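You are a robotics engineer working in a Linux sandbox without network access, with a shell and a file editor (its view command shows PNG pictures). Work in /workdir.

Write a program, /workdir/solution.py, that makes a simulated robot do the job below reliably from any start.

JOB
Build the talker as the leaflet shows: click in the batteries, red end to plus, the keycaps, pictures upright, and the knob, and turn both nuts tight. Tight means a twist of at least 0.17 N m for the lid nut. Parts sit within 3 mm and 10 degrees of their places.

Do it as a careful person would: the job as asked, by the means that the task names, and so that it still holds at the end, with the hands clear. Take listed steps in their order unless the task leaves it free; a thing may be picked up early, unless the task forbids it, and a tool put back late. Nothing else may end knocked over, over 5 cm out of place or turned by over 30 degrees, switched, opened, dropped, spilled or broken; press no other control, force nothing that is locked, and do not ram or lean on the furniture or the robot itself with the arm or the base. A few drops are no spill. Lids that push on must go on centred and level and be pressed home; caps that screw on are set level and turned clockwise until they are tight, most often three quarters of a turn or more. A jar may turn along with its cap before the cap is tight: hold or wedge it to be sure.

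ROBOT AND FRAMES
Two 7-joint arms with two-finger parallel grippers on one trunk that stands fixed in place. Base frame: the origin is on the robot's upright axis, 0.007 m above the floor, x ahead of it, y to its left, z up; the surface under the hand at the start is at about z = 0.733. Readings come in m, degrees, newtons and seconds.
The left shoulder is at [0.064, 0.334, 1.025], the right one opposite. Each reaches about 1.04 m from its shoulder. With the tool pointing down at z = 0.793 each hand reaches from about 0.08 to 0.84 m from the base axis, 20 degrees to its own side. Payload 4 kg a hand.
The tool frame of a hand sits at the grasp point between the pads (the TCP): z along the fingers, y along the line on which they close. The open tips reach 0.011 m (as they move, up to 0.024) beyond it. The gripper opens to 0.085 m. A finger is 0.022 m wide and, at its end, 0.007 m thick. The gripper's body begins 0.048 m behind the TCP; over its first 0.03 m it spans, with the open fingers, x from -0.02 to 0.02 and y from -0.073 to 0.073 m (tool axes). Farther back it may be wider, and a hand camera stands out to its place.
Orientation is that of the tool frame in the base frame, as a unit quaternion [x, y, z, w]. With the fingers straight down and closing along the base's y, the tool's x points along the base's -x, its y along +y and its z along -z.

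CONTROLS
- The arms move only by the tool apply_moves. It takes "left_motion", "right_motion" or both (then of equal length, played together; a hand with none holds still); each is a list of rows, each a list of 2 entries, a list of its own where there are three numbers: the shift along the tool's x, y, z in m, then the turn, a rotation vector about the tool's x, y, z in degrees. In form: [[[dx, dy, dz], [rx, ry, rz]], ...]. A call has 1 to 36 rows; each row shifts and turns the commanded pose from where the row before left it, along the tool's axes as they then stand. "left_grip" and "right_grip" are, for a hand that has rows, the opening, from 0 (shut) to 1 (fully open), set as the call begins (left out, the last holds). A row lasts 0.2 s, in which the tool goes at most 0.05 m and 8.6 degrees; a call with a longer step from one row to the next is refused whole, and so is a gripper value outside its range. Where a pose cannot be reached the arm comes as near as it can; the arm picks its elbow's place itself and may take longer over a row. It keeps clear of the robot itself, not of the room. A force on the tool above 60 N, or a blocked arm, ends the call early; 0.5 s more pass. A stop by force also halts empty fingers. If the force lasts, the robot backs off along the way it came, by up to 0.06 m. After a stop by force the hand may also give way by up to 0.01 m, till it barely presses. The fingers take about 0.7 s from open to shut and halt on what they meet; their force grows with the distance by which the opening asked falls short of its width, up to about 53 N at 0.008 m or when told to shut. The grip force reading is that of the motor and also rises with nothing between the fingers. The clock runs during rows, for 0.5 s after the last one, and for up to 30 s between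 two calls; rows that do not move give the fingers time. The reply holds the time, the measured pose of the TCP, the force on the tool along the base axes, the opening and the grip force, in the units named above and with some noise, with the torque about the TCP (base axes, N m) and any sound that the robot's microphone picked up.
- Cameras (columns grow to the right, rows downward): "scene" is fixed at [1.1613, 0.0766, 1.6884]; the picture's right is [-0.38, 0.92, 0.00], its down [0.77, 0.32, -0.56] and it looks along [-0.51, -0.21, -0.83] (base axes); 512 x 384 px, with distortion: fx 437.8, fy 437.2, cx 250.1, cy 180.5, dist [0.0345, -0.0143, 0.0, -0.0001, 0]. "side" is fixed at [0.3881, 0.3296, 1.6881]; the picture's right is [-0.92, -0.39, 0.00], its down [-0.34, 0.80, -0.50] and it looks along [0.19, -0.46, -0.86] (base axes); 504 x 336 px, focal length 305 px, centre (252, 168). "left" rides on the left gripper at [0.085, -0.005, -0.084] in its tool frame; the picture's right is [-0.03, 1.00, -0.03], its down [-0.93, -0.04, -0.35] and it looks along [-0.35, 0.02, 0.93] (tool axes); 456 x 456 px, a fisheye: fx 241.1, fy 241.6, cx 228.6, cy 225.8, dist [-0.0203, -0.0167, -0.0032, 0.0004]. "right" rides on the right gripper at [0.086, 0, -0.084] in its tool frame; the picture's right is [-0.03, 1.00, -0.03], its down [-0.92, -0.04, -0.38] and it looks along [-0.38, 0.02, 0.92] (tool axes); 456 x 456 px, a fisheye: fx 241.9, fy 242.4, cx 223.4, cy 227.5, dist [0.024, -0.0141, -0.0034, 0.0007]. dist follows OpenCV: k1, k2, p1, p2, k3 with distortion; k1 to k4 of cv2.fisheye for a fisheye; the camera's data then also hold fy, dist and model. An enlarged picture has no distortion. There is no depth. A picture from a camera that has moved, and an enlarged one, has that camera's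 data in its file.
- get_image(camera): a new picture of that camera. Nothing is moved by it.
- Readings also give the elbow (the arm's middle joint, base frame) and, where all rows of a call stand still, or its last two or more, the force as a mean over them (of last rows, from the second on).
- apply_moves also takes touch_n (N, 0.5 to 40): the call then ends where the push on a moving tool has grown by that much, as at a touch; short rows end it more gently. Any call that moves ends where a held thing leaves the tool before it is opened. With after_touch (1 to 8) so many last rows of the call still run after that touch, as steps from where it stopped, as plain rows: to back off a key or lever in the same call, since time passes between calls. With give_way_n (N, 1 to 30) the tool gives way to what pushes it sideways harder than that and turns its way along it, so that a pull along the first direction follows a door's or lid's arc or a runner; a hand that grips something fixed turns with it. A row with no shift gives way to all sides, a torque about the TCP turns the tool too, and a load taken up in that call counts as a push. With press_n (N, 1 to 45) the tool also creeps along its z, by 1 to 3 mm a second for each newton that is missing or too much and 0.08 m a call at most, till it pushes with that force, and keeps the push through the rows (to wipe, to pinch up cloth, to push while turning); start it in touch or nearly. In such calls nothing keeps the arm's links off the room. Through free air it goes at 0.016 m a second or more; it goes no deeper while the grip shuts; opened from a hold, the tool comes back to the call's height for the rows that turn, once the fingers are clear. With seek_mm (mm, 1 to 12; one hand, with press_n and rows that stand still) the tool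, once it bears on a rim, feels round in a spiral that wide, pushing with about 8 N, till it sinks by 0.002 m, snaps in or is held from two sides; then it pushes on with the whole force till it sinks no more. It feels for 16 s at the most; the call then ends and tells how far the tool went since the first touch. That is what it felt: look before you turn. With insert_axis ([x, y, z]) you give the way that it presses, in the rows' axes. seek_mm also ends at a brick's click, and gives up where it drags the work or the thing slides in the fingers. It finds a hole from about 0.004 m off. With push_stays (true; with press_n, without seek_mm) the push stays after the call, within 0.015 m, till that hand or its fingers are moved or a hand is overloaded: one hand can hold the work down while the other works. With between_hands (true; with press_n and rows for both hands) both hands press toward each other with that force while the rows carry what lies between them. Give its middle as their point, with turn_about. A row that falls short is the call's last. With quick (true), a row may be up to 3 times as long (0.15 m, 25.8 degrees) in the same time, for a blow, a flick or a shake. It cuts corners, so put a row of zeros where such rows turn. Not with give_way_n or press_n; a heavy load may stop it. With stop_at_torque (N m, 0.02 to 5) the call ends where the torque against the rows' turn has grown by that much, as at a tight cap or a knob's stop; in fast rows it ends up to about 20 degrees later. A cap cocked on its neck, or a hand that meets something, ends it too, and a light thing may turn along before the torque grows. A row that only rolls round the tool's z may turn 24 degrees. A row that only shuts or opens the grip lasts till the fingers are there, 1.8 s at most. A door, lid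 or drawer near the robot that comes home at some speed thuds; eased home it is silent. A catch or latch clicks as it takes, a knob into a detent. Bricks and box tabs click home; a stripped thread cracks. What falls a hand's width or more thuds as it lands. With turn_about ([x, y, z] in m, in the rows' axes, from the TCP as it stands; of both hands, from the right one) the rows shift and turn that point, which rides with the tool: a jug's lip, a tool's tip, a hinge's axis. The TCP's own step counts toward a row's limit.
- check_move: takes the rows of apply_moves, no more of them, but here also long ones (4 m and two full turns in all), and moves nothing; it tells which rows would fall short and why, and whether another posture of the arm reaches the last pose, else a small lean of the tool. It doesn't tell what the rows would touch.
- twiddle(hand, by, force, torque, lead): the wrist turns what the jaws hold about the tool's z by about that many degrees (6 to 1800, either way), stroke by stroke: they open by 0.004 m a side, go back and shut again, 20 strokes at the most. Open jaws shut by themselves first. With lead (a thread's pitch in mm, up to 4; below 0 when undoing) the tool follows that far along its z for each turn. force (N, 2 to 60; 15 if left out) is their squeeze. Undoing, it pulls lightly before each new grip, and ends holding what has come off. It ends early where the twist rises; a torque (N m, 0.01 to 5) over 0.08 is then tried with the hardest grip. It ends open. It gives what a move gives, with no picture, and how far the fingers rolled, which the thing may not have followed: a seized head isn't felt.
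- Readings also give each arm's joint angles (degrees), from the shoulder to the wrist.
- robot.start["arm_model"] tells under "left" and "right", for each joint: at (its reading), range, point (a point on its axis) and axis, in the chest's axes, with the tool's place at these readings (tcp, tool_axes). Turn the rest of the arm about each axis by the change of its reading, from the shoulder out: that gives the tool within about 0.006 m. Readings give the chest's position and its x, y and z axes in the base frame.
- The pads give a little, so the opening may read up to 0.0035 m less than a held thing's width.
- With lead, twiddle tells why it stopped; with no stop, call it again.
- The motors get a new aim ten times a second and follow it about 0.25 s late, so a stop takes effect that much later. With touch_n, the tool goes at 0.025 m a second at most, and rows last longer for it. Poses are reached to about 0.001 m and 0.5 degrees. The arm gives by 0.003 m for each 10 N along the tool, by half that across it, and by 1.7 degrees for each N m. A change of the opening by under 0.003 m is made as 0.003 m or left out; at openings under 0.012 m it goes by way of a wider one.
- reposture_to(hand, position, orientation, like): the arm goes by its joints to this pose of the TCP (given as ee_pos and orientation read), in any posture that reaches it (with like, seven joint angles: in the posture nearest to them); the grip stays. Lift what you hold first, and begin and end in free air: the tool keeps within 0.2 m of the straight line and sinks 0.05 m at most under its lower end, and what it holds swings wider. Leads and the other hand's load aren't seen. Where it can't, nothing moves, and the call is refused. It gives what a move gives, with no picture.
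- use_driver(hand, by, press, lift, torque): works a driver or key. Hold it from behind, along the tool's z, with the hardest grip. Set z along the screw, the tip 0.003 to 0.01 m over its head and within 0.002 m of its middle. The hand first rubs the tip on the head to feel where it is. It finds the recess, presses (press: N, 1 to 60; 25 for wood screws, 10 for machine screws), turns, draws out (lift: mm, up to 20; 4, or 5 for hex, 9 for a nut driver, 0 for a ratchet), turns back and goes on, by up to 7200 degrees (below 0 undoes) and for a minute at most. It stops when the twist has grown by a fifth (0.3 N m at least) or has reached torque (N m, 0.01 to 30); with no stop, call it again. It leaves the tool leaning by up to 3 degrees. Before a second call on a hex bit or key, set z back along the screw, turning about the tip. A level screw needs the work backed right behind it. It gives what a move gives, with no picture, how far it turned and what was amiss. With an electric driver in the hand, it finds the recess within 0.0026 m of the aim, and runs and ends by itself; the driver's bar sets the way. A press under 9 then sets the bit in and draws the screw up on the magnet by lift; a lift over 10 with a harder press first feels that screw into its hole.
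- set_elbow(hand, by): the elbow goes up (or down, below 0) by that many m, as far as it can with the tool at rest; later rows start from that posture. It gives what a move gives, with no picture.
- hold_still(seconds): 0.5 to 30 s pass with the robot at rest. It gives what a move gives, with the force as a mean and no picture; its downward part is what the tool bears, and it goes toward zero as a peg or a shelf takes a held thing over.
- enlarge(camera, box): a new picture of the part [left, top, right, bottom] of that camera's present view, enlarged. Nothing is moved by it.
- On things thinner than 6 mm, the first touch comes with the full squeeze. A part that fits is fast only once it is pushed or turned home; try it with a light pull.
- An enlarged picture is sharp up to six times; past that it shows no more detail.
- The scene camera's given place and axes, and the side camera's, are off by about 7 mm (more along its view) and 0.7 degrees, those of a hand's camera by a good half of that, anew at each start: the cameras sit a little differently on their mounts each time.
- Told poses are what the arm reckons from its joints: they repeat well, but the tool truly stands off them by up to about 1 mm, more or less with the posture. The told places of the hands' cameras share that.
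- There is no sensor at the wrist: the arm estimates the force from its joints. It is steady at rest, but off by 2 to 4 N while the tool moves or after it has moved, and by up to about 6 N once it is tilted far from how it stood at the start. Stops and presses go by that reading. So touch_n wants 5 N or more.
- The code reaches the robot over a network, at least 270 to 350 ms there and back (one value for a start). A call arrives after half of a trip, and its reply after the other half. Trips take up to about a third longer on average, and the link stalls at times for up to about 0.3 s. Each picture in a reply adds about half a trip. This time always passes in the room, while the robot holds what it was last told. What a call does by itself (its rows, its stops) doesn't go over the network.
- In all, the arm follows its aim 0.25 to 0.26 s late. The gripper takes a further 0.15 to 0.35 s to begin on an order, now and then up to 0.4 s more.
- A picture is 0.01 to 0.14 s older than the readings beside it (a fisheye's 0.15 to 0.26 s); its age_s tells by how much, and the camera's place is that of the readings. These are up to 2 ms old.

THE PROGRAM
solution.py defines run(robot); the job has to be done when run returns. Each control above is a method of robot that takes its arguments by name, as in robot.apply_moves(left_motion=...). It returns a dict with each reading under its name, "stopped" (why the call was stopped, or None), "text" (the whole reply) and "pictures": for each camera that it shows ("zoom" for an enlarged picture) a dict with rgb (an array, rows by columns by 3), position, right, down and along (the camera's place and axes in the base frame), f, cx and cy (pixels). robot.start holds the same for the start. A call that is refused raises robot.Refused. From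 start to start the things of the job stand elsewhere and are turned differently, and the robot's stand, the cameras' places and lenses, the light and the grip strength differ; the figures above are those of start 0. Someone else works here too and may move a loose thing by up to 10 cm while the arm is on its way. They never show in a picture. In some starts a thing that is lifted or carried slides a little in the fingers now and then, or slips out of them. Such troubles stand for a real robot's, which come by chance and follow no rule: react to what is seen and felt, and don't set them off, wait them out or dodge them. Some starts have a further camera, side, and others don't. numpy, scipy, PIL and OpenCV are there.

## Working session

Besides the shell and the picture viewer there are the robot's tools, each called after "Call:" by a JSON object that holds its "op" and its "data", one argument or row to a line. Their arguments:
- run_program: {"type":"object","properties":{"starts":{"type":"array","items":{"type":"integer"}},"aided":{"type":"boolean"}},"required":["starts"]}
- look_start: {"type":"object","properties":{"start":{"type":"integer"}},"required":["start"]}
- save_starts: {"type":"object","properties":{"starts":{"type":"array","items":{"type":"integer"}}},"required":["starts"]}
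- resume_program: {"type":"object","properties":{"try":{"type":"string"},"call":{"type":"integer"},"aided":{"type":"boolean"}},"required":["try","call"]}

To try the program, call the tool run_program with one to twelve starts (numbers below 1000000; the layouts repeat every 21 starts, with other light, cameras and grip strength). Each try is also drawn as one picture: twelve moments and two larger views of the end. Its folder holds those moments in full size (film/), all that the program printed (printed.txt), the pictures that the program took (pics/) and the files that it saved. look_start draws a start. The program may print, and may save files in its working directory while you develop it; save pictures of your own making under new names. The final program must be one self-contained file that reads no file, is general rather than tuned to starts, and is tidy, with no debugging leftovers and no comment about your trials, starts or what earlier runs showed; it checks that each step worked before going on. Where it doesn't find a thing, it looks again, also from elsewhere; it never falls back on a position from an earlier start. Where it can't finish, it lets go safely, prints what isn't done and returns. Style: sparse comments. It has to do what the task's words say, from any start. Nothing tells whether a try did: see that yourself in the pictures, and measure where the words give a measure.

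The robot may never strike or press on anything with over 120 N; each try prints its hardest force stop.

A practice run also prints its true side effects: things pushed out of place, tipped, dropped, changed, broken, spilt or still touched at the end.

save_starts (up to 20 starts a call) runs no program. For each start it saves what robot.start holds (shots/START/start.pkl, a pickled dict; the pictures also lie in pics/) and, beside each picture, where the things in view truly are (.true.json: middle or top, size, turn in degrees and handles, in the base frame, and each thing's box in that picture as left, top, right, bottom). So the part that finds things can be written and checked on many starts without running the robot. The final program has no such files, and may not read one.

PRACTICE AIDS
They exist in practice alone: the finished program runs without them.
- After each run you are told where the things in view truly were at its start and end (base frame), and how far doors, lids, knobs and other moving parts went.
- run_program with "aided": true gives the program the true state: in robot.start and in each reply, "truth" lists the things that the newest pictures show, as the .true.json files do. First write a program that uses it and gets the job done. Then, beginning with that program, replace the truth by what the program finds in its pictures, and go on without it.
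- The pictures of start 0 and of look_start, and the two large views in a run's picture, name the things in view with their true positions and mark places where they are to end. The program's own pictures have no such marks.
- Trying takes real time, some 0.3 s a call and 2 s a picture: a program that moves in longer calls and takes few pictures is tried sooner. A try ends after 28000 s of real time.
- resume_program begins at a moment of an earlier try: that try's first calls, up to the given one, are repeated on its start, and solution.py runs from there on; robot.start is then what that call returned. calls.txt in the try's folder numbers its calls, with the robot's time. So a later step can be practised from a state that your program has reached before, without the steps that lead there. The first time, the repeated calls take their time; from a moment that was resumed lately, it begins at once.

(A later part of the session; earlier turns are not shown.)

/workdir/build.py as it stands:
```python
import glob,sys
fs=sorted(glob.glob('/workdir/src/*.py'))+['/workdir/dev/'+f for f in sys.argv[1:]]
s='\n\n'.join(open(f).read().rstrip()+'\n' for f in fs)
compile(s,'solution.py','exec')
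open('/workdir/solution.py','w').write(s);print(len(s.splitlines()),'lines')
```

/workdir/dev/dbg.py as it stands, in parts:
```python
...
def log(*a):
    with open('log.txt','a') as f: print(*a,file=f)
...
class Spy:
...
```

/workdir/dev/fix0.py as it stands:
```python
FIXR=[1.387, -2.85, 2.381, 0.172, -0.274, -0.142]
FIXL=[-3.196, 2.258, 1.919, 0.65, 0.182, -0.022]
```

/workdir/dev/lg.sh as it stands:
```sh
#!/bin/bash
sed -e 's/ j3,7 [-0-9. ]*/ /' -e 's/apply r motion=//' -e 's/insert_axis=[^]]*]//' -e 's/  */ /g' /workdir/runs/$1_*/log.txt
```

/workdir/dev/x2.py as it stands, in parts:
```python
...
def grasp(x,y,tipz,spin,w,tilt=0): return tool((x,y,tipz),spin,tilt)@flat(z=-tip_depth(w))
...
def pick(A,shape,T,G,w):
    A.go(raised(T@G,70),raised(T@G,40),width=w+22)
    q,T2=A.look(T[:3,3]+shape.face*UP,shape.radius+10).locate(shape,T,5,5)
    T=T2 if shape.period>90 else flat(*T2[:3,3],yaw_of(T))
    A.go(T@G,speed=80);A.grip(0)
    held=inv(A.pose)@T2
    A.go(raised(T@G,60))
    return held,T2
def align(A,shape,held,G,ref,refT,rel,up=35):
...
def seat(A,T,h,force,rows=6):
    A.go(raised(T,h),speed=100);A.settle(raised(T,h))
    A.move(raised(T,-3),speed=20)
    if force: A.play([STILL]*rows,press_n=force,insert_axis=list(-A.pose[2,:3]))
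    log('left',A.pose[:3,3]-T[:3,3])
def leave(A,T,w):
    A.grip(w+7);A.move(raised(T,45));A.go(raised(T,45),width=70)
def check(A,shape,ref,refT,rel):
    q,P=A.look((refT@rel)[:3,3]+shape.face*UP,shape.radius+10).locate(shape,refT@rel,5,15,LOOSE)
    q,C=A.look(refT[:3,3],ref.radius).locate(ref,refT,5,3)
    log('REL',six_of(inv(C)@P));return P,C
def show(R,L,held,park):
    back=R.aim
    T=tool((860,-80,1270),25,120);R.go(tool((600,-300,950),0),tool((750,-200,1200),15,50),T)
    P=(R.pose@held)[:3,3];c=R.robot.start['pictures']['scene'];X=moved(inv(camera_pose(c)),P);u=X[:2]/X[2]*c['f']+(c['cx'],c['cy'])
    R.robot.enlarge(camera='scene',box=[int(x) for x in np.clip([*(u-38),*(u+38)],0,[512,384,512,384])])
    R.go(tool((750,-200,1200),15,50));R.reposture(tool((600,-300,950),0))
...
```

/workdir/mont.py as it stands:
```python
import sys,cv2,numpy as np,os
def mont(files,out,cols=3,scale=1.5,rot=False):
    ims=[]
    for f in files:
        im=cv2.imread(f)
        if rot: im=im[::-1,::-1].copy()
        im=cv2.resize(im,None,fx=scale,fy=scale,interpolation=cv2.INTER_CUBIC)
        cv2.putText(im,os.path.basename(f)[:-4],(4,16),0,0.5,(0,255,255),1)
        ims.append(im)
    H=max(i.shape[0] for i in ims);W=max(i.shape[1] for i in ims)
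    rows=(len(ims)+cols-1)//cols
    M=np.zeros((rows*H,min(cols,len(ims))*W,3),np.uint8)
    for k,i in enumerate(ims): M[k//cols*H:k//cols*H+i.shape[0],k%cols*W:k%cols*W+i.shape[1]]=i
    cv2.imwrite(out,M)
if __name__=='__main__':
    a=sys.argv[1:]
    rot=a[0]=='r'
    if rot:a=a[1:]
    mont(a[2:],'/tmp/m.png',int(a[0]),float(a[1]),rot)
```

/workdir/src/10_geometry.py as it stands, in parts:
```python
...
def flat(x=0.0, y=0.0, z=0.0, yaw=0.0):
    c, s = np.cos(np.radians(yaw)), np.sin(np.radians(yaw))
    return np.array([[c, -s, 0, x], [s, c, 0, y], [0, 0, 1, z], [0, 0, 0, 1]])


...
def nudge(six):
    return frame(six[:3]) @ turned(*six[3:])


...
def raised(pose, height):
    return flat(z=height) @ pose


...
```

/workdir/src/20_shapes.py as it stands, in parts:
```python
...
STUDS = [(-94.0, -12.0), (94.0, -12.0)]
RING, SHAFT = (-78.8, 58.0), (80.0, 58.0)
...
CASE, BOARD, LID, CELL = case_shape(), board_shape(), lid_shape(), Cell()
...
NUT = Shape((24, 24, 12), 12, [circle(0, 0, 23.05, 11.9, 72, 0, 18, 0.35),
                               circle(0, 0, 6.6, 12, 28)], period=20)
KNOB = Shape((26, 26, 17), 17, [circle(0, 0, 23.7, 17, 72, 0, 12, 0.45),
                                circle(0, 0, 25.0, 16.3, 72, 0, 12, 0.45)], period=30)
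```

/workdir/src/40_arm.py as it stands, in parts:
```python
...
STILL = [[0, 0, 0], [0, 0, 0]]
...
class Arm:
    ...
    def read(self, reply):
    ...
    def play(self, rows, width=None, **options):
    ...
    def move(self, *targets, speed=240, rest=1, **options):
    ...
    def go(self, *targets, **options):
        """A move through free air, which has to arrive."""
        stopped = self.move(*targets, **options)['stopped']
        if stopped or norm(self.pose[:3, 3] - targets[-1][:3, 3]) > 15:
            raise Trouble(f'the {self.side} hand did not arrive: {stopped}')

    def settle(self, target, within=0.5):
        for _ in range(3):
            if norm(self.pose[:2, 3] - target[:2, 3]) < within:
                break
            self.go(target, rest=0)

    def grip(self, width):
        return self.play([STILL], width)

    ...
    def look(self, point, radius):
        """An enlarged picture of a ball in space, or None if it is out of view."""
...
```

```bash
cd /workdir; dev/lg.sh 013 | sed 's/ M \[[^]]*\]//' | grep -B1 -E "==|goal|press|left|REL|heard|stopped" | grep -v "^--" | cut -c1-170; dev/lg.sh 013 | tail -12 | head -11| cut -c1-170; python3 mont.py 4 0.8 $(for f in runs/013_start0/pics/*zoom.json; do grep -l '"position": \[1.16' $f; done | sed 's/json/png/') $(ls runs/013_start0/fit* | tail -6)
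```

```text
 fit2 CASE q=0.81 [666.10 -263.99 733.13 yaw -107.99 tilt 0.03] d [-1.16 -0.02 0.19 0. 0.01 -0.01]
== battery
 fit5 CASE q=0.94 [666.27 -263.50 733.38 yaw -108.00 tilt 0.03] d [-0.52 0.01 0.25 -0.02 -0.03 -0.01]
goal [729.32 -255.23 770.34 yaw -106.91 tilt 0.16]
27 53.4 6 [730.10 -255.70 772.90 yaw -106.99 tilt 0.11] F [-4.2, -0.5, 5.9] w 14.1 52.6 
28 55.4 apply r press_n=25 motion=6 [730.00 -255.80 770.40 yaw -107.25 tilt 0.16] F [-13.2, -1.0, 25.1] w 14.1 52.8 {'heard': 'snap'} 
left [ 0.68 -0.57 0.06]
 fit7 CASE q=0.93 [666.08 -263.89 733.49 yaw -108.25 tilt 0.05] d [ 0.43 -0.06 0.11 -0.02 -0.01 -0.25]
REL [-24.41 58.07 20.18 0.11 -2.32 1.04]
== battery
 fit10 CASE q=0.93 [666.11 -263.89 733.48 yaw -108.22 tilt 0.06] d [-0.01 0.02 -0.01 -0. 0. 0.03]
goal [712.20 -309.60 771.31 yaw -108.20 tilt 0.26]
45 79.3 6 [712.30 -309.50 776.10 yaw -108.23 tilt 0.23] F [-5.7, -0.4, 8.6] w 14.1 52.7 
46 81.3 apply r press_n=25 motion=6 [712.80 -309.70 770.60 yaw -108.30 tilt 0.32] F [-12.7, -0.9, 23.0] w 14.1 52.7 {'heard': 'snap'} 
left [ 0.6 -0.1 -0.71]
 fit12 CASE q=0.86 [666.10 -263.74 733.28 yaw -108.22 tilt 0.06] d [-0.13 -0.05 -0.2 -0.01 -0. 0. ]
REL [30.63 58.06 19.37 0.04 -1.04 0.04]
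== speaker
 fit16 CASE q=0.87 [665.83 -263.63 733.34 yaw -108.22 tilt 0.08] d [-0.02 -0.29 0.06 -0.02 -0. 0. ]
goal [745.65 -206.74 772.69 yaw -108.23 tilt 0.16]
75 135.2 5 [746.40 -206.70 772.30 yaw -108.23 tilt 0.16] F [-2.1, -0.3, 1.8] w 37.5 52.8 
left [ 0.75 0.04 -0.39]
 fit18 CASE q=0.82 [665.88 -263.61 733.47 yaw -108.25 tilt 0.10] d [-0.04 0.04 0.14 -0.02 0. -0.03]
REL [-78.88 58.42 5.87 -0.06 -0.17 0.03]
== board
 fit21 CASE q=0.69 [665.59 -264.00 733.50 yaw -108.24 tilt 0.09] d [ 0.47 -0.16 0.03 0.01 -0. 0.01]
goal [658.70 -268.81 775.56 yaw 71.51 tilt 14.85]
90 158.2 5 [659.80 -269.10 775.70 yaw 71.43 tilt 15.12] F [-1.2, -0.6, 3.4] w 15.9 52.4 
left [ 1.1 -0.29 0.14]
 fit23 CASE q=0.71 [665.65 -263.96 733.55 yaw -108.24 tilt 0.08] d [-0.06 0.05 0.05 0.01 0. -0.01]
REL [ -0.19 -29.53 11.82 -0.07 0.24 -0.24]
== key more
 fit26 BOARD q=0.97 [637.41 -254.51 745.46 yaw -108.59 tilt 0.28] d [ 0.06 -0.26 0.04 0. -0.01 -0.11]
goal [679.63 -211.75 782.91 yaw -18.82 tilt 0.58]
112 198.4 5 [679.50 -211.30 785.20 yaw -18.88 tilt 0.83] F [-3.9, -0.9, 6.8] w 36.0 52.8 
113 200.5 apply r press_n=20 motion=6 [679.80 -211.30 784.80 yaw -18.89 tilt 0.92] F [-7.9, -1.7, 19.4] w 36.0 53.1 
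left [0.17 0.45 1.89]
 fit28 BOARD q=0.84 [637.66 -254.29 745.17 yaw -108.58 tilt 0.27] d [-0.29 0.17 -0.29 0. -0.02 0.01]
REL [-54.13 25.07 13.53 0.05 -0.14 -0.31]
== key drink
 fit31 BOARD q=0.77 [637.91 -254.31 745.17 yaw -108.51 tilt 0.26] d [-0.06 0.24 0. -0. -0.01 0.06]
goal [661.72 -262.26 782.32 yaw -18.45 tilt 0.41]
128 224.6 4 [662.30 -262.20 784.90 yaw -18.30 tilt 0.26] F [-2.2, -1.4, 7.3] w 36.0 52.3 
129 226.7 apply r press_n=30 motion=6 [662.10 -262.20 783.80 yaw -18.19 tilt 0.23] F [-13.3, -1.9, 30.1] w 36.0 52.9 {'heard': 'snap'} 
left [0.38 0.06 1.48]
 fit33 BOARD q=0.68 [638.05 -253.82 744.93 yaw -108.39 tilt 0.26] d [-0.5 -0.02 -0.25 -0. -0.01 0.12]
REL [-0.06 25.08 12.7 0.13 -0.38 0.09]
== key eat
 fit37 BOARD q=0.63 [637.93 -253.96 744.86 yaw -108.25 tilt 0.25] d [ 0.17 -0.06 -0.07 0. -0. 0.14]
goal [644.40 -314.05 781.63 yaw -18.12 tilt 0.26]
156 270.4 4 [645.30 -313.70 784.60 yaw -18.06 tilt 0.34] F [-4.0, 0.2, 8.9] w 36.0 53.0 
157 272.6 apply r press_n=40 motion=6 [645.00 -313.70 783.20 yaw -17.95 tilt 0.34] F [-15.9, -0.4, 39.0] w 36.0 52.7 {'heard': 'snap'} 
left [0.6 0.35 1.57]
 fit39 BOARD q=0.56 [637.68 -254.81 744.96 yaw -107.91 tilt 0.25] d [ 0.89 0.02 0.11 -0. -0.01 0.35]
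REL [53.98 25.31 12.84 0.24 -0.36 0. ]
== key yes
 fit42 BOARD q=0.63 [637.49 -255.28 745.24 yaw -108.11 tilt 0.25] d [ 0.5 -0.04 0.27 -0. 0. -0.21]
goal [631.07 -196.36 783.52 yaw -17.85 tilt 0.26]
172 297.5 4 [631.40 -196.20 785.50 yaw -17.95 tilt 0.34] F [-3.0, -0.4, 6.6] w 36.0 52.4 
173 299.5 apply r press_n=20 motion=6 [631.90 -196.30 784.40 yaw -18.06 tilt 0.11] F [-7.1, -1.4, 19.8] w 36.0 53.2 {'heard': 'snap'} 
left [0.83 0.06 0.88]
 fit44 BOARD q=0.51 [637.71 -255.11 745.31 yaw -108.80 tilt 0.25] d [-0.23 0.16 0.07 0. 0. -0.68]
REL [-54.05 -25.67 11.91 -0.03 -0.53 0.65]
== key no
 fit47 BOARD q=0.47 [637.45 -254.72 745.42 yaw -108.40 tilt 0.25] d [-0.29 -0.38 0.1 -0. -0. 0.4 ]
goal [612.68 -247.00 781.22 yaw -18.47 tilt 0.47]
188 320.9 4 [613.30 -246.80 783.80 yaw -18.53 tilt 0.36] F [-3.2, -1.3, 8.1] w 36.0 52.1 
189 322.9 apply r press_n=30 motion=6 [613.30 -246.60 782.80 yaw -18.64 tilt 0.11] F [-10.9, -2.3, 29.8] w 36.0 51.6 {'heard': 'snap'} 
left [0.62 0.4 1.58]
 fit49 BOARD q=0.38 [637.14 -254.53 745.01 yaw -108.49 tilt 0.25] d [-0.08 -0.35 -0.41 -0. -0. -0.09]
REL [ -0.05 -24.8 12.47 0.05 -0.42 0.12]
== key help
 fit53 BOARD q=0.41 [637.86 -254.49 745.41 yaw -108.66 tilt 0.25] d [-0.27 0.67 0.41 -0. -0. -0.17]
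goal [597.68 -298.32 782.07 yaw -18.91 tilt 0.34]
216 371.0 4 [598.50 -297.80 784.40 yaw -19.11 tilt 0.36] F [-3.4, 0.3, 10.0] w 36.0 52.9 
217 373.0 apply r press_n=40 motion=6 [598.50 -298.20 783.00 yaw -19.11 tilt 0.26] F [-14.0, -0.1, 41.0] w 36.0 53.0 {'heard': 'snap'} 
left [0.82 0.12 0.93]
 fit55 BOARD q=0.33 [638.67 -254.57 745.48 yaw -108.54 tilt 0.25] d [-0.18 0.79 0.07 -0. -0. 0.13]
REL [ 54.07 -25.16 12.03 0.14 -0.2 -0.37]
== lid
 fit58 CASE q=0.00 [670.88 -254.17 733.55 yaw -107.24 tilt 0.08] d [-10.93 1.91 0. -0. -0. 1. ]
goal [695.07 -272.26 793.45 yaw 72.65 tilt 25.10]
goal [689.69 -282.19 793.80 yaw 71.54 tilt 25.00]
233 398.7 11 [690.50 -282.90 794.30 yaw 71.37 tilt 25.03] F [-3.0, -3.1, 6.1] w 14.1 53.4 
234 400.8 apply r press_n=10 motion=6 [690.90 -282.80 794.30 yaw 71.54 tilt 25.04] F [-1.4, -0.3, 7.9] w 14.1 53.2 
left [ 1.21 -0.61 0.5 ]
goal [695.07 -272.26 793.45 yaw 72.65 tilt 25.10]
goal [689.69 -282.19 793.80 yaw 71.54 tilt 25.00]
232 395.7 2 [689.60 -282.50 827.40 yaw 71.79 tilt 25.10] F [-1.2, -1.8, -1.6] M [0.22, -0.27, -0.03] w 14.1 52.6 
233 398.7 11 [690.50 -282.90 794.30 yaw 71.37 tilt 25.03] F [-3.0, -3.1, 6.1] M [1.54, -0.51, 0.26] w 14.1 53.4 
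234 400.8 apply r press_n=10 motion=6 [690.90 -282.80 794.30 yaw 71.54 tilt 25.04] F [-1.4, -0.3, 7.9] M [-0.07, 0.21, -0.24] w 14.1 53.2 
left [ 1.21 -0.61 0.5 ]
235 403.1 1 grip=0.318 [690.80 -283.30 794.40 yaw 71.39 tilt 24.97] F [0.8, -2.4, 0.0] M [0.14, -0.15, -0.04] w 26.7 0.1 
236 404.3 2 [688.70 -281.50 832.30 yaw 71.37 tilt 25.03] F [-0.4, 0.5, 0.7] M [-0.26, -0.18, -0.01] w 27.3 0.1 
237 406.0 2 grip=0.824 [689.60 -283.00 838.40 yaw 71.80 tilt 24.94] F [-1.4, 0.0, -0.8] M [0.0, -0.28, -0.17] w 70.5 0.1 
238 409.2 12 [624.50 -256.00 923.40 yaw 10.31 tilt 22.09] F [-0.2, -0.2, -1.6] M [0.0, -0.1, -0.09] w 70.5 0.0 
 fit59 LID q=0.91 [662.35 -263.60 745.79 yaw -109.13 tilt 0.28] d [11.53 -5.37 0.23 -0.19 0.07 -1.89]Traceback (most recent call last):
  File "/workdir/mont.py", line 19, in <module>
    mont(a[2:],'/tmp/m.png',int(a[0]),float(a[1]),rot)
    ~~~~^^^^^^^^^^^^^^^^^^^^^^^^^^^^^^^^^^^^^^^^^^^^^^
  File "/workdir/mont.py", line 7, in mont
    im=cv2.resize(im,None,fx=scale,fy=scale,interpolation=cv2.INTER_CUBIC)
cv2.error: OpenCV(4.12.0) /io/opencv/modules/imgproc/src/resize.cpp:4208: error: (-215:Assertion failed) !ssize.empty() in function 'resize'
```

View /tmp/m.png

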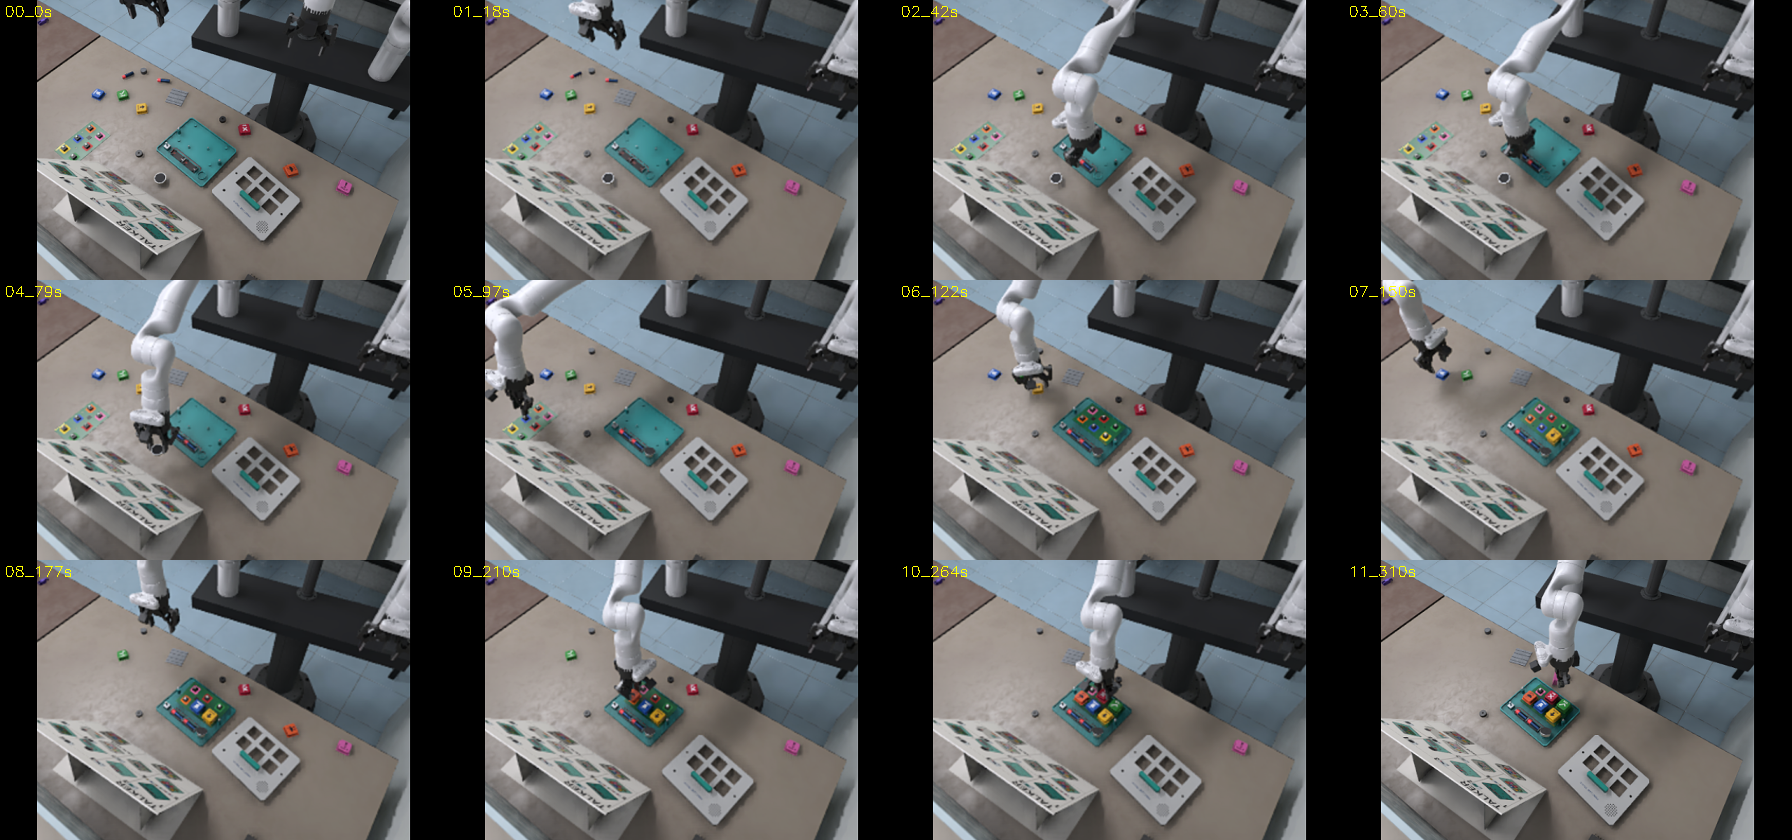

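```bash
cd /workdir/dev && python3 - <<'E'
s=open('x2.py').read()
s=s[:s.index("def show(")]+'''
def roll(A,deg,n,**k): return A.play([[[0,0,0],[0,0,deg]]]*n+[STILL]*2,**k)
def run(robot):
    robot=Spy(robot)
    R=Arm(robot,'right')
    R.mount_error=nudge(np.array(FIXR))
    lid=flat(663,-263.6,745.8,-109.1)
    for k,(xy,stud) in enumerate(zip([(521,-163),(765,-367)],STUDS)):
        log('== nut')
        b=flat(*xy,Z,-109);rel=flat(*stud,19.6)
        G=grasp(0,0,3,180,24)
        held,_=pick(R,NUT,b,G,24)
        T,lid=align(R,NUT,held,G,LID,lid,rel,30)
        R.look((lid@rel)[:3,3],20)
        R.go(raised(T,11),speed=100);R.settle(raised(T,11))
        R.move(raised(T,-1),touch_n=5);log('left',R.pose[:3,3]-T[:3,3])
        R.play([STILL]*4,press_n=6);log('left',R.pose[:3,3]-T[:3,3])
        if k==0:
            for i in range(6):
                roll(R,15,6,press_n=6,stop_at_torque=0.3);log('left',R.pose[:3,3]-T[:3,3])
                o=roll(R,15,6,press_n=6,stop_at_torque=0.3);log('left',R.pose[:3,3]-T[:3,3])
                if o['stopped']: break
                R.grip(34);roll(R,-22.5,8);R.grip(0)
        else:
            for i in range(2):
                o=R.read(robot.twiddle(hand='right',by=1800,lead=1.0,force=25,torque=0.25));log(o['text'][-600:]);log('left',R.pose[:3,3]-T[:3,3])
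            R.aim=R.pose
        leave(R,R.pose,27)
        _,lid=check(R,NUT,LID,lid,rel)
    log('== knob')
    b=flat(427,-547,Z,-109);rel=flat(*SHAFT,21)
    G=grasp(0,0,5,120,26)
    held,_=pick(R,KNOB,b,G,26)
    T,lid=align(R,KNOB,held,G,LID,lid,rel,30)
    R.look((lid@rel)[:3,3],20)
    seat(R,T,13,35);leave(R,T,28);check(R,KNOB,LID,lid,rel)
'''
open('x3.py','w').write(s)
E
cd .. && python3 build.py dbg.py fix0.py x3.py
```

```text
741 lines
```

Call:
{"op": "resume_program", "data": {
  "try": "013_start0",
  "call": 238,
  "aided": true
}}

```text
start 0: the program crashed; ended at 529 s after 51 calls; force stops 0; side effects: talker lid is still touched; picture: runs/014_start0/film.png
truly, at the start (base frame, m): talker case middle [0.677, -0.195, 0.755], turned -108.0 degrees; speaker middle [0.821, -0.253, 0.744], turned 25.0 degrees; switch board middle [0.802, -0.57, 0.743], turned 164.0 degrees; talker lid middle [0.757, 0.046, 0.752], turned -113.0 degrees; battery middle [0.472, -0.594, 0.74], turned -32.0 degrees; battery middle [0.44, -0.451, 0.74], turned -73.0 degrees; more keycap middle [0.595, -0.458, 0.741], turned 34.0 degrees; drink keycap middle [0.601, -0.643, 0.741], turned -3.0 degrees; eat keycap middle [0.622, 0.123, 0.741], turned -138.0 degrees; yes keycap middle [0.567, -0.557, 0.741], turned 134.0 degrees; no keycap middle [0.531, -0.074, 0.741], turned -60.0 degrees; help keycap middle [0.613, 0.295, 0.741], turned 82.0 degrees; lid nut middle [0.521, -0.163, 0.739], turned -37.0 degrees; lid nut middle [0.765, -0.367, 0.739], turned 1.0 degrees; volume knob middle [0.427, -0.547, 0.742], turned -79.0 degrees; battery rest middle [0.49, -0.366, 0.737], turned -86.0 degrees
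truly, at the end (base frame, m): talker case middle [0.738, -0.288, 0.755], turned -114.0 degrees; speaker middle [0.822, -0.239, 0.75], turned -84.0 degrees; switch board middle [0.71, -0.276, 0.755], turned -114.0 degrees; talker lid middle [0.738, -0.287, 0.765], turned -114.0 degrees; battery middle [0.802, -0.287, 0.75], turned -113.0 degrees; battery middle [0.779, -0.338, 0.75], turned -114.0 degrees; more keycap middle [0.755, -0.237, 0.766], turned -115.0 degrees; drink keycap middle [0.733, -0.286, 0.765], turned -114.0 degrees; eat keycap middle [0.711, -0.335, 0.765], turned -114.0 degrees; yes keycap middle [0.71, -0.216, 0.765], turned -114.0 degrees; no keycap middle [0.687, -0.265, 0.765], turned -115.0 degrees; help keycap middle [0.665, -0.314, 0.765], turned -115.0 degrees; lid nut middle [0.765, -0.197, 0.775], turned 73.0 degrees; lid nut middle [0.809, -0.38, 0.739], turned -5.0 degrees; volume knob middle [0.427, -0.547, 0.742], turned -79.0 degrees; leaflet middle [0.974, -0.285, 0.866], turned -99.0 degrees
Traceback (most recent call last):
  File "solution.py", line 717, in run
    held,_=pick(R,NUT,b,G,24)
           ~~~~^^^^^^^^^^^^^^
  File "solution.py", line 682, in pick
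    A.go(T@G,speed=80);A.grip(0)
    ~~~~^^^^^^^^^^^^^^
  File "solution.py", line 581, in go
    raise Trouble(f'the {self.side} hand did not arrive: {stopped}')
<run_path>.Trouble: the right hand did not arrive: None
```

```bash
cd /workdir; ls runs; dev/lg.sh 014 | cut -c1-330 | grep -v "^right_\|^left_\|^chest"
```

```text
003_start0
004_start0
006_start0
007_start0
008_start2
009_start0
010_start0
011_start0
012_start0
013_start0
014_start0
== nut
2 413.0 12 grip=0.541 [521.20 -162.60 800.20 yaw 71.04 tilt 0.26] F [-0.6, 0.4, -1.9] M [-0.01, -0.13, 0.1] w 46.5 0.1 
 fit1 NUT q=0.84 [520.28 -163.59 732.44 yaw -116.69 tilt 0.00] d [ 0.79 -0.49 -0.86 -0. -0. -7.69]
4 415.2 4 [519.90 -163.90 758.90 yaw 70.88 tilt 0.26] F [-0.6, 0.2, -1.5] M [-0.04, -0.07, 0.12] w 46.5 0.1 
5 416.8 1 grip=0.0 [519.90 -163.60 759.40 yaw 70.88 tilt 0.16] F [-1.1, -0.6, -1.9] M [0.13, -0.13, 0.05] w 24.0 52.9 
6 418.2 3 [520.10 -163.80 819.70 yaw 70.88 tilt 0.16] F [0.4, 0.8, -1.3] M [-0.03, 0.11, 0.11] w 24.0 52.6 
7 420.0 5 [682.40 -171.10 821.50 yaw 70.88 tilt 0.26] F [-0.8, -0.8, -1.5] M [0.03, -0.07, 0.04] w 24.0 53.2 
 fit2 NUT q=0.85 [682.50 -170.77 794.73 yaw -116.61 tilt 0.49] d [-0.25 -0.23 0.2 -0.06 0.45 0.08]
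 fit3 LID q=0.88 [662.66 -263.86 746.28 yaw -108.96 tilt 0.01] d [ 0.36 -0.24 0.48 -0.01 -0. 0.14]
goal [681.76 -171.40 792.65 yaw 70.88 tilt 0.26]
11 423.0 2 [681.90 -171.50 803.00 yaw 70.88 tilt 0.26] F [-1.0, 0.1, -1.1] M [-0.05, -0.2, 0.08] w 24.0 52.9 
12 424.5 apply r touch_n=5 motion=2 [682.10 -171.80 796.20 yaw 70.88 tilt 0.11] F [-1.1, 0.2, 0.5] M [0.0, -0.25, 0.03] w 24.0 53.3 {'stopped': "stopped in row 2 (right hand): the force on the tool changed by as much as was asked; the commanded pose now lies on the row's line, as far along as the tool got", 'stopped in row 2 (ri
left [ 0.34 -0.4 3.55]
13 426.2 apply r press_n=6 motion=4 [682.10 -171.80 796.20 yaw 70.88 tilt 0.11] F [-3.6, -0.7, 6.2] M [-0.04, -0.17, 0.03] w 24.0 52.7 
left [ 0.34 -0.4 3.55]
14 429.8 apply r press_n=6 stop_at_torque=0.3 motion=8 [680.80 -169.20 795.90 yaw -18.89 tilt 0.16] F [-5.3, 2.7, 7.3] M [-0.13, -0.03, 0.11] w 24.0 53.0 
left [-0.96 2.2 3.25]
15 433.4 apply r press_n=6 stop_at_torque=0.3 motion=8 [683.20 -168.50 795.50 yaw -108.97 tilt 0.41] F [-2.8, 2.9, 5.6] M [-0.06, -0.27, 0.07] w 24.0 53.4 
left [1.44 2.9 2.85]
16 435.2 1 grip=0.4 [683.20 -168.50 795.50 yaw -108.97 tilt 0.41] F [-1.5, 0.5, -1.1] M [-0.06, -0.21, 0.07] w 34.5 0.0 
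17 439.1 10 [681.90 -171.90 789.80 yaw 70.72 tilt 0.16] F [-1.8, -0.1, -2.4] M [-0.03, -0.13, -0.09] w 34.5 0.1 
18 440.8 1 grip=0.0 [681.90 -171.80 790.10 yaw 70.72 tilt 0.16] F [-0.6, -0.1, -0.9] M [0.01, -0.14, -0.02] w 0.0 42.4 
19 444.5 apply r press_n=6 stop_at_torque=0.3 motion=8 [684.90 -172.70 789.80 yaw -19.23 tilt 0.34] F [-0.1, -2.1, 6.5] M [0.15, -0.15, 0.04] w 0.0 42.5 
left [ 3.14 -1.3 -2.85]
20 448.1 apply r press_n=6 stop_at_torque=0.3 motion=8 [684.90 -173.00 789.70 yaw -109.38 tilt 0.41] F [-0.3, -1.2, 6.2] M [-0.08, -0.22, 0.02] w 0.0 42.8 
left [ 3.14 -1.6 -2.95]
21 450.1 1 grip=0.4 [683.70 -172.00 789.70 yaw -109.38 tilt 0.32] F [-3.4, 1.5, -0.8] M [-0.05, -0.11, 0.0] w 33.6 0.0 
22 454.2 10 [683.80 -175.20 788.80 yaw 70.30 tilt 0.36] F [-2.7, -3.8, 5.6] M [0.1, -0.33, -0.06] w 33.9 0.9 
23 455.8 1 grip=0.0 [685.30 -174.70 789.80 yaw 70.37 tilt 0.26] F [1.4, -1.9, 5.6] M [-0.07, -0.27, 0.07] w 0.0 41.0 
24 459.4 apply r press_n=6 stop_at_torque=0.3 motion=8 [684.60 -171.10 789.70 yaw -19.34 tilt 0.47] F [1.0, 2.7, 6.3] M [-0.21, -0.12, 0.01] w 0.0 43.1 
left [ 2.84 0.3 -2.95]
25 463.0 apply r press_n=6 stop_at_torque=0.3 motion=8 [686.10 -172.10 789.60 yaw -109.22 tilt 0.57] F [1.4, 0.4, 6.0] M [-0.05, -0.37, 0.0] w 0.0 40.9 
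left [ 4.34 -0.7 -3.05]
26 465.1 1 grip=0.4 [686.00 -171.90 789.60 yaw -109.28 tilt 0.73] F [-0.6, -0.5, -0.9] M [-0.02, -0.08, 0.03] w 33.9 0.0 
27 469.4 10 [683.90 -174.80 788.70 yaw 70.71 tilt 0.58] F [-3.0, -3.7, 6.6] M [-0.05, -0.28, -0.04] w 33.9 1.1 
28 470.8 1 grip=0.0 [686.00 -174.20 789.80 yaw 70.72 tilt 0.57] F [2.4, -2.7, 6.2] M [-0.07, -0.29, 0.04] w 0.0 40.0 
29 474.4 apply r press_n=6 stop_at_torque=0.3 motion=8 [684.40 -170.10 789.70 yaw -18.89 tilt 0.49] F [-0.6, 1.7, 6.2] M [0.02, -0.33, -0.05] w 0.0 40.2 
left [ 2.64 1.3 -2.95]
30 479.9 apply r press_n=6 stop_at_torque=0.3 motion=8 [685.00 -171.30 789.40 yaw -108.71 tilt 0.72] F [1.3, -0.1, 6.6] M [-0.02, -0.17, 0.11] w 0.0 41.0 
left [ 3.24 0.1 -3.25]
31 482.0 1 grip=0.4 [684.90 -171.30 789.30 yaw -108.55 tilt 0.67] F [-0.2, 0.1, -2.3] M [-0.13, -0.05, 0.03] w 33.9 0.1 
32 486.3 10 [683.30 -174.10 788.70 yaw 70.78 tilt 0.57] F [-2.3, -2.6, 6.9] M [-0.12, -0.27, 0.03] w 33.9 1.1 
33 487.9 1 grip=0.0 [686.10 -174.60 789.80 yaw 70.62 tilt 0.65] F [2.6, -1.6, 7.1] M [-0.22, -0.34, -0.03] w 0.0 41.0 
34 491.4 apply r press_n=6 stop_at_torque=0.3 motion=8 [684.20 -170.40 789.80 yaw -19.00 tilt 0.62] F [1.7, 1.1, 5.8] M [0.07, -0.13, 0.06] w 0.0 40.7 
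left [ 2.44 1. -2.85]
35 495.0 apply r press_n=6 stop_at_torque=0.3 motion=8 [684.80 -171.70 789.70 yaw -109.12 tilt 0.62] F [0.8, 0.1, 6.3] M [-0.04, -0.21, 0.08] w 0.0 41.2 
left [ 3.04 -0.3 -2.95]
36 497.1 1 grip=0.4 [684.60 -171.80 789.60 yaw -108.96 tilt 0.62] F [-1.2, -0.3, -1.4] M [0.05, -0.19, 0.16] w 33.9 0.0 
37 501.3 10 [683.90 -174.60 788.50 yaw 70.62 tilt 0.36] F [-2.0, -3.7, 7.5] M [-0.15, -0.25, -0.04] w 34.5 0.9 
38 502.9 1 grip=0.0 [685.80 -174.80 789.90 yaw 70.62 tilt 0.49] F [2.2, -2.3, 7.4] M [-0.12, -0.26, 0.01] w 0.0 38.1 
39 506.6 apply r press_n=6 stop_at_torque=0.3 motion=8 [683.70 -170.60 789.70 yaw -18.89 tilt 0.49] F [-0.4, 0.3, 5.8] M [-0.03, -0.27, 0.11] w 0.0 38.3 
left [ 1.94 0.8 -2.95]
40 510.1 apply r press_n=6 stop_at_torque=0.3 motion=8 [685.00 -171.30 789.70 yaw -108.96 tilt 0.41] F [1.3, -0.8, 6.3] M [0.09, -0.15, -0.01] w 0.0 37.8 
left [ 3.24 0.1 -2.95]
41 512.0 1 grip=0.4 [684.80 -171.50 789.70 yaw -108.80 tilt 0.57] F [-1.1, -1.2, -1.0] M [0.09, -0.22, -0.01] w 33.9 0.1 
42 516.2 10 [684.00 -174.60 788.60 yaw 70.46 tilt 0.36] F [-1.6, -4.4, 7.1] M [-0.03, -0.19, -0.08] w 34.5 0.4 
43 517.9 1 grip=0.0 [685.70 -173.60 789.90 yaw 70.72 tilt 0.41] F [0.9, -1.9, 6.5] M [-0.12, -0.34, 0.11] w 0.0 38.2 
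44 520.0 1 grip=0.4 [685.80 -173.50 789.90 yaw 70.78 tilt 0.49] F [-1.9, 0.0, -0.9] M [-0.05, -0.2, 0.09] w 33.9 0.0 
45 521.2 2 [682.70 -172.10 829.40 yaw 70.78 tilt 0.34] F [0.0, -0.8, -1.6] M [0.08, 0.02, -0.12] w 33.9 0.0 
46 522.5 2 grip=0.824 [685.90 -172.80 834.20 yaw 70.78 tilt 0.49] F [-0.6, 0.1, -2.0] M [-0.01, -0.19, 0.01] w 69.9 0.0 
 fit4 NUT q=0.14 [677.79 -170.12 767.39 yaw -108.86 tilt 1.06] d [ 0.42 -4.15 1.51 -1.03 -0.19 0.09]
 fit5 LID q=0.30 [674.97 -261.07 746.22 yaw -111.84 tilt 0.01] d [-6.65 10.74 -0.06 0. -0. -2.88]
REL [-85.47 -31.22 21.17 -1.03 -0.22 2.98]
== nut
49 526.1 7 grip=0.541 [765.90 -366.50 800.30 yaw 71.29 tilt 0.16] F [-1.1, 1.0, -0.5] M [-0.07, -0.07, -0.11] w 45.9 0.0 
 fit6 NUT q=0.00 [763.26 -362.85 733.30 yaw -101.50 tilt 0.00] d [-3.36 -3. 0. 0. 0. 7.5 ]
51 528.9 4 [765.10 -364.40 787.70 yaw 71.20 tilt 0.16] F [-7.5, -2.2, 33.7] M [-0.03, 0.53, 0.34] w 45.9 8.0 
```

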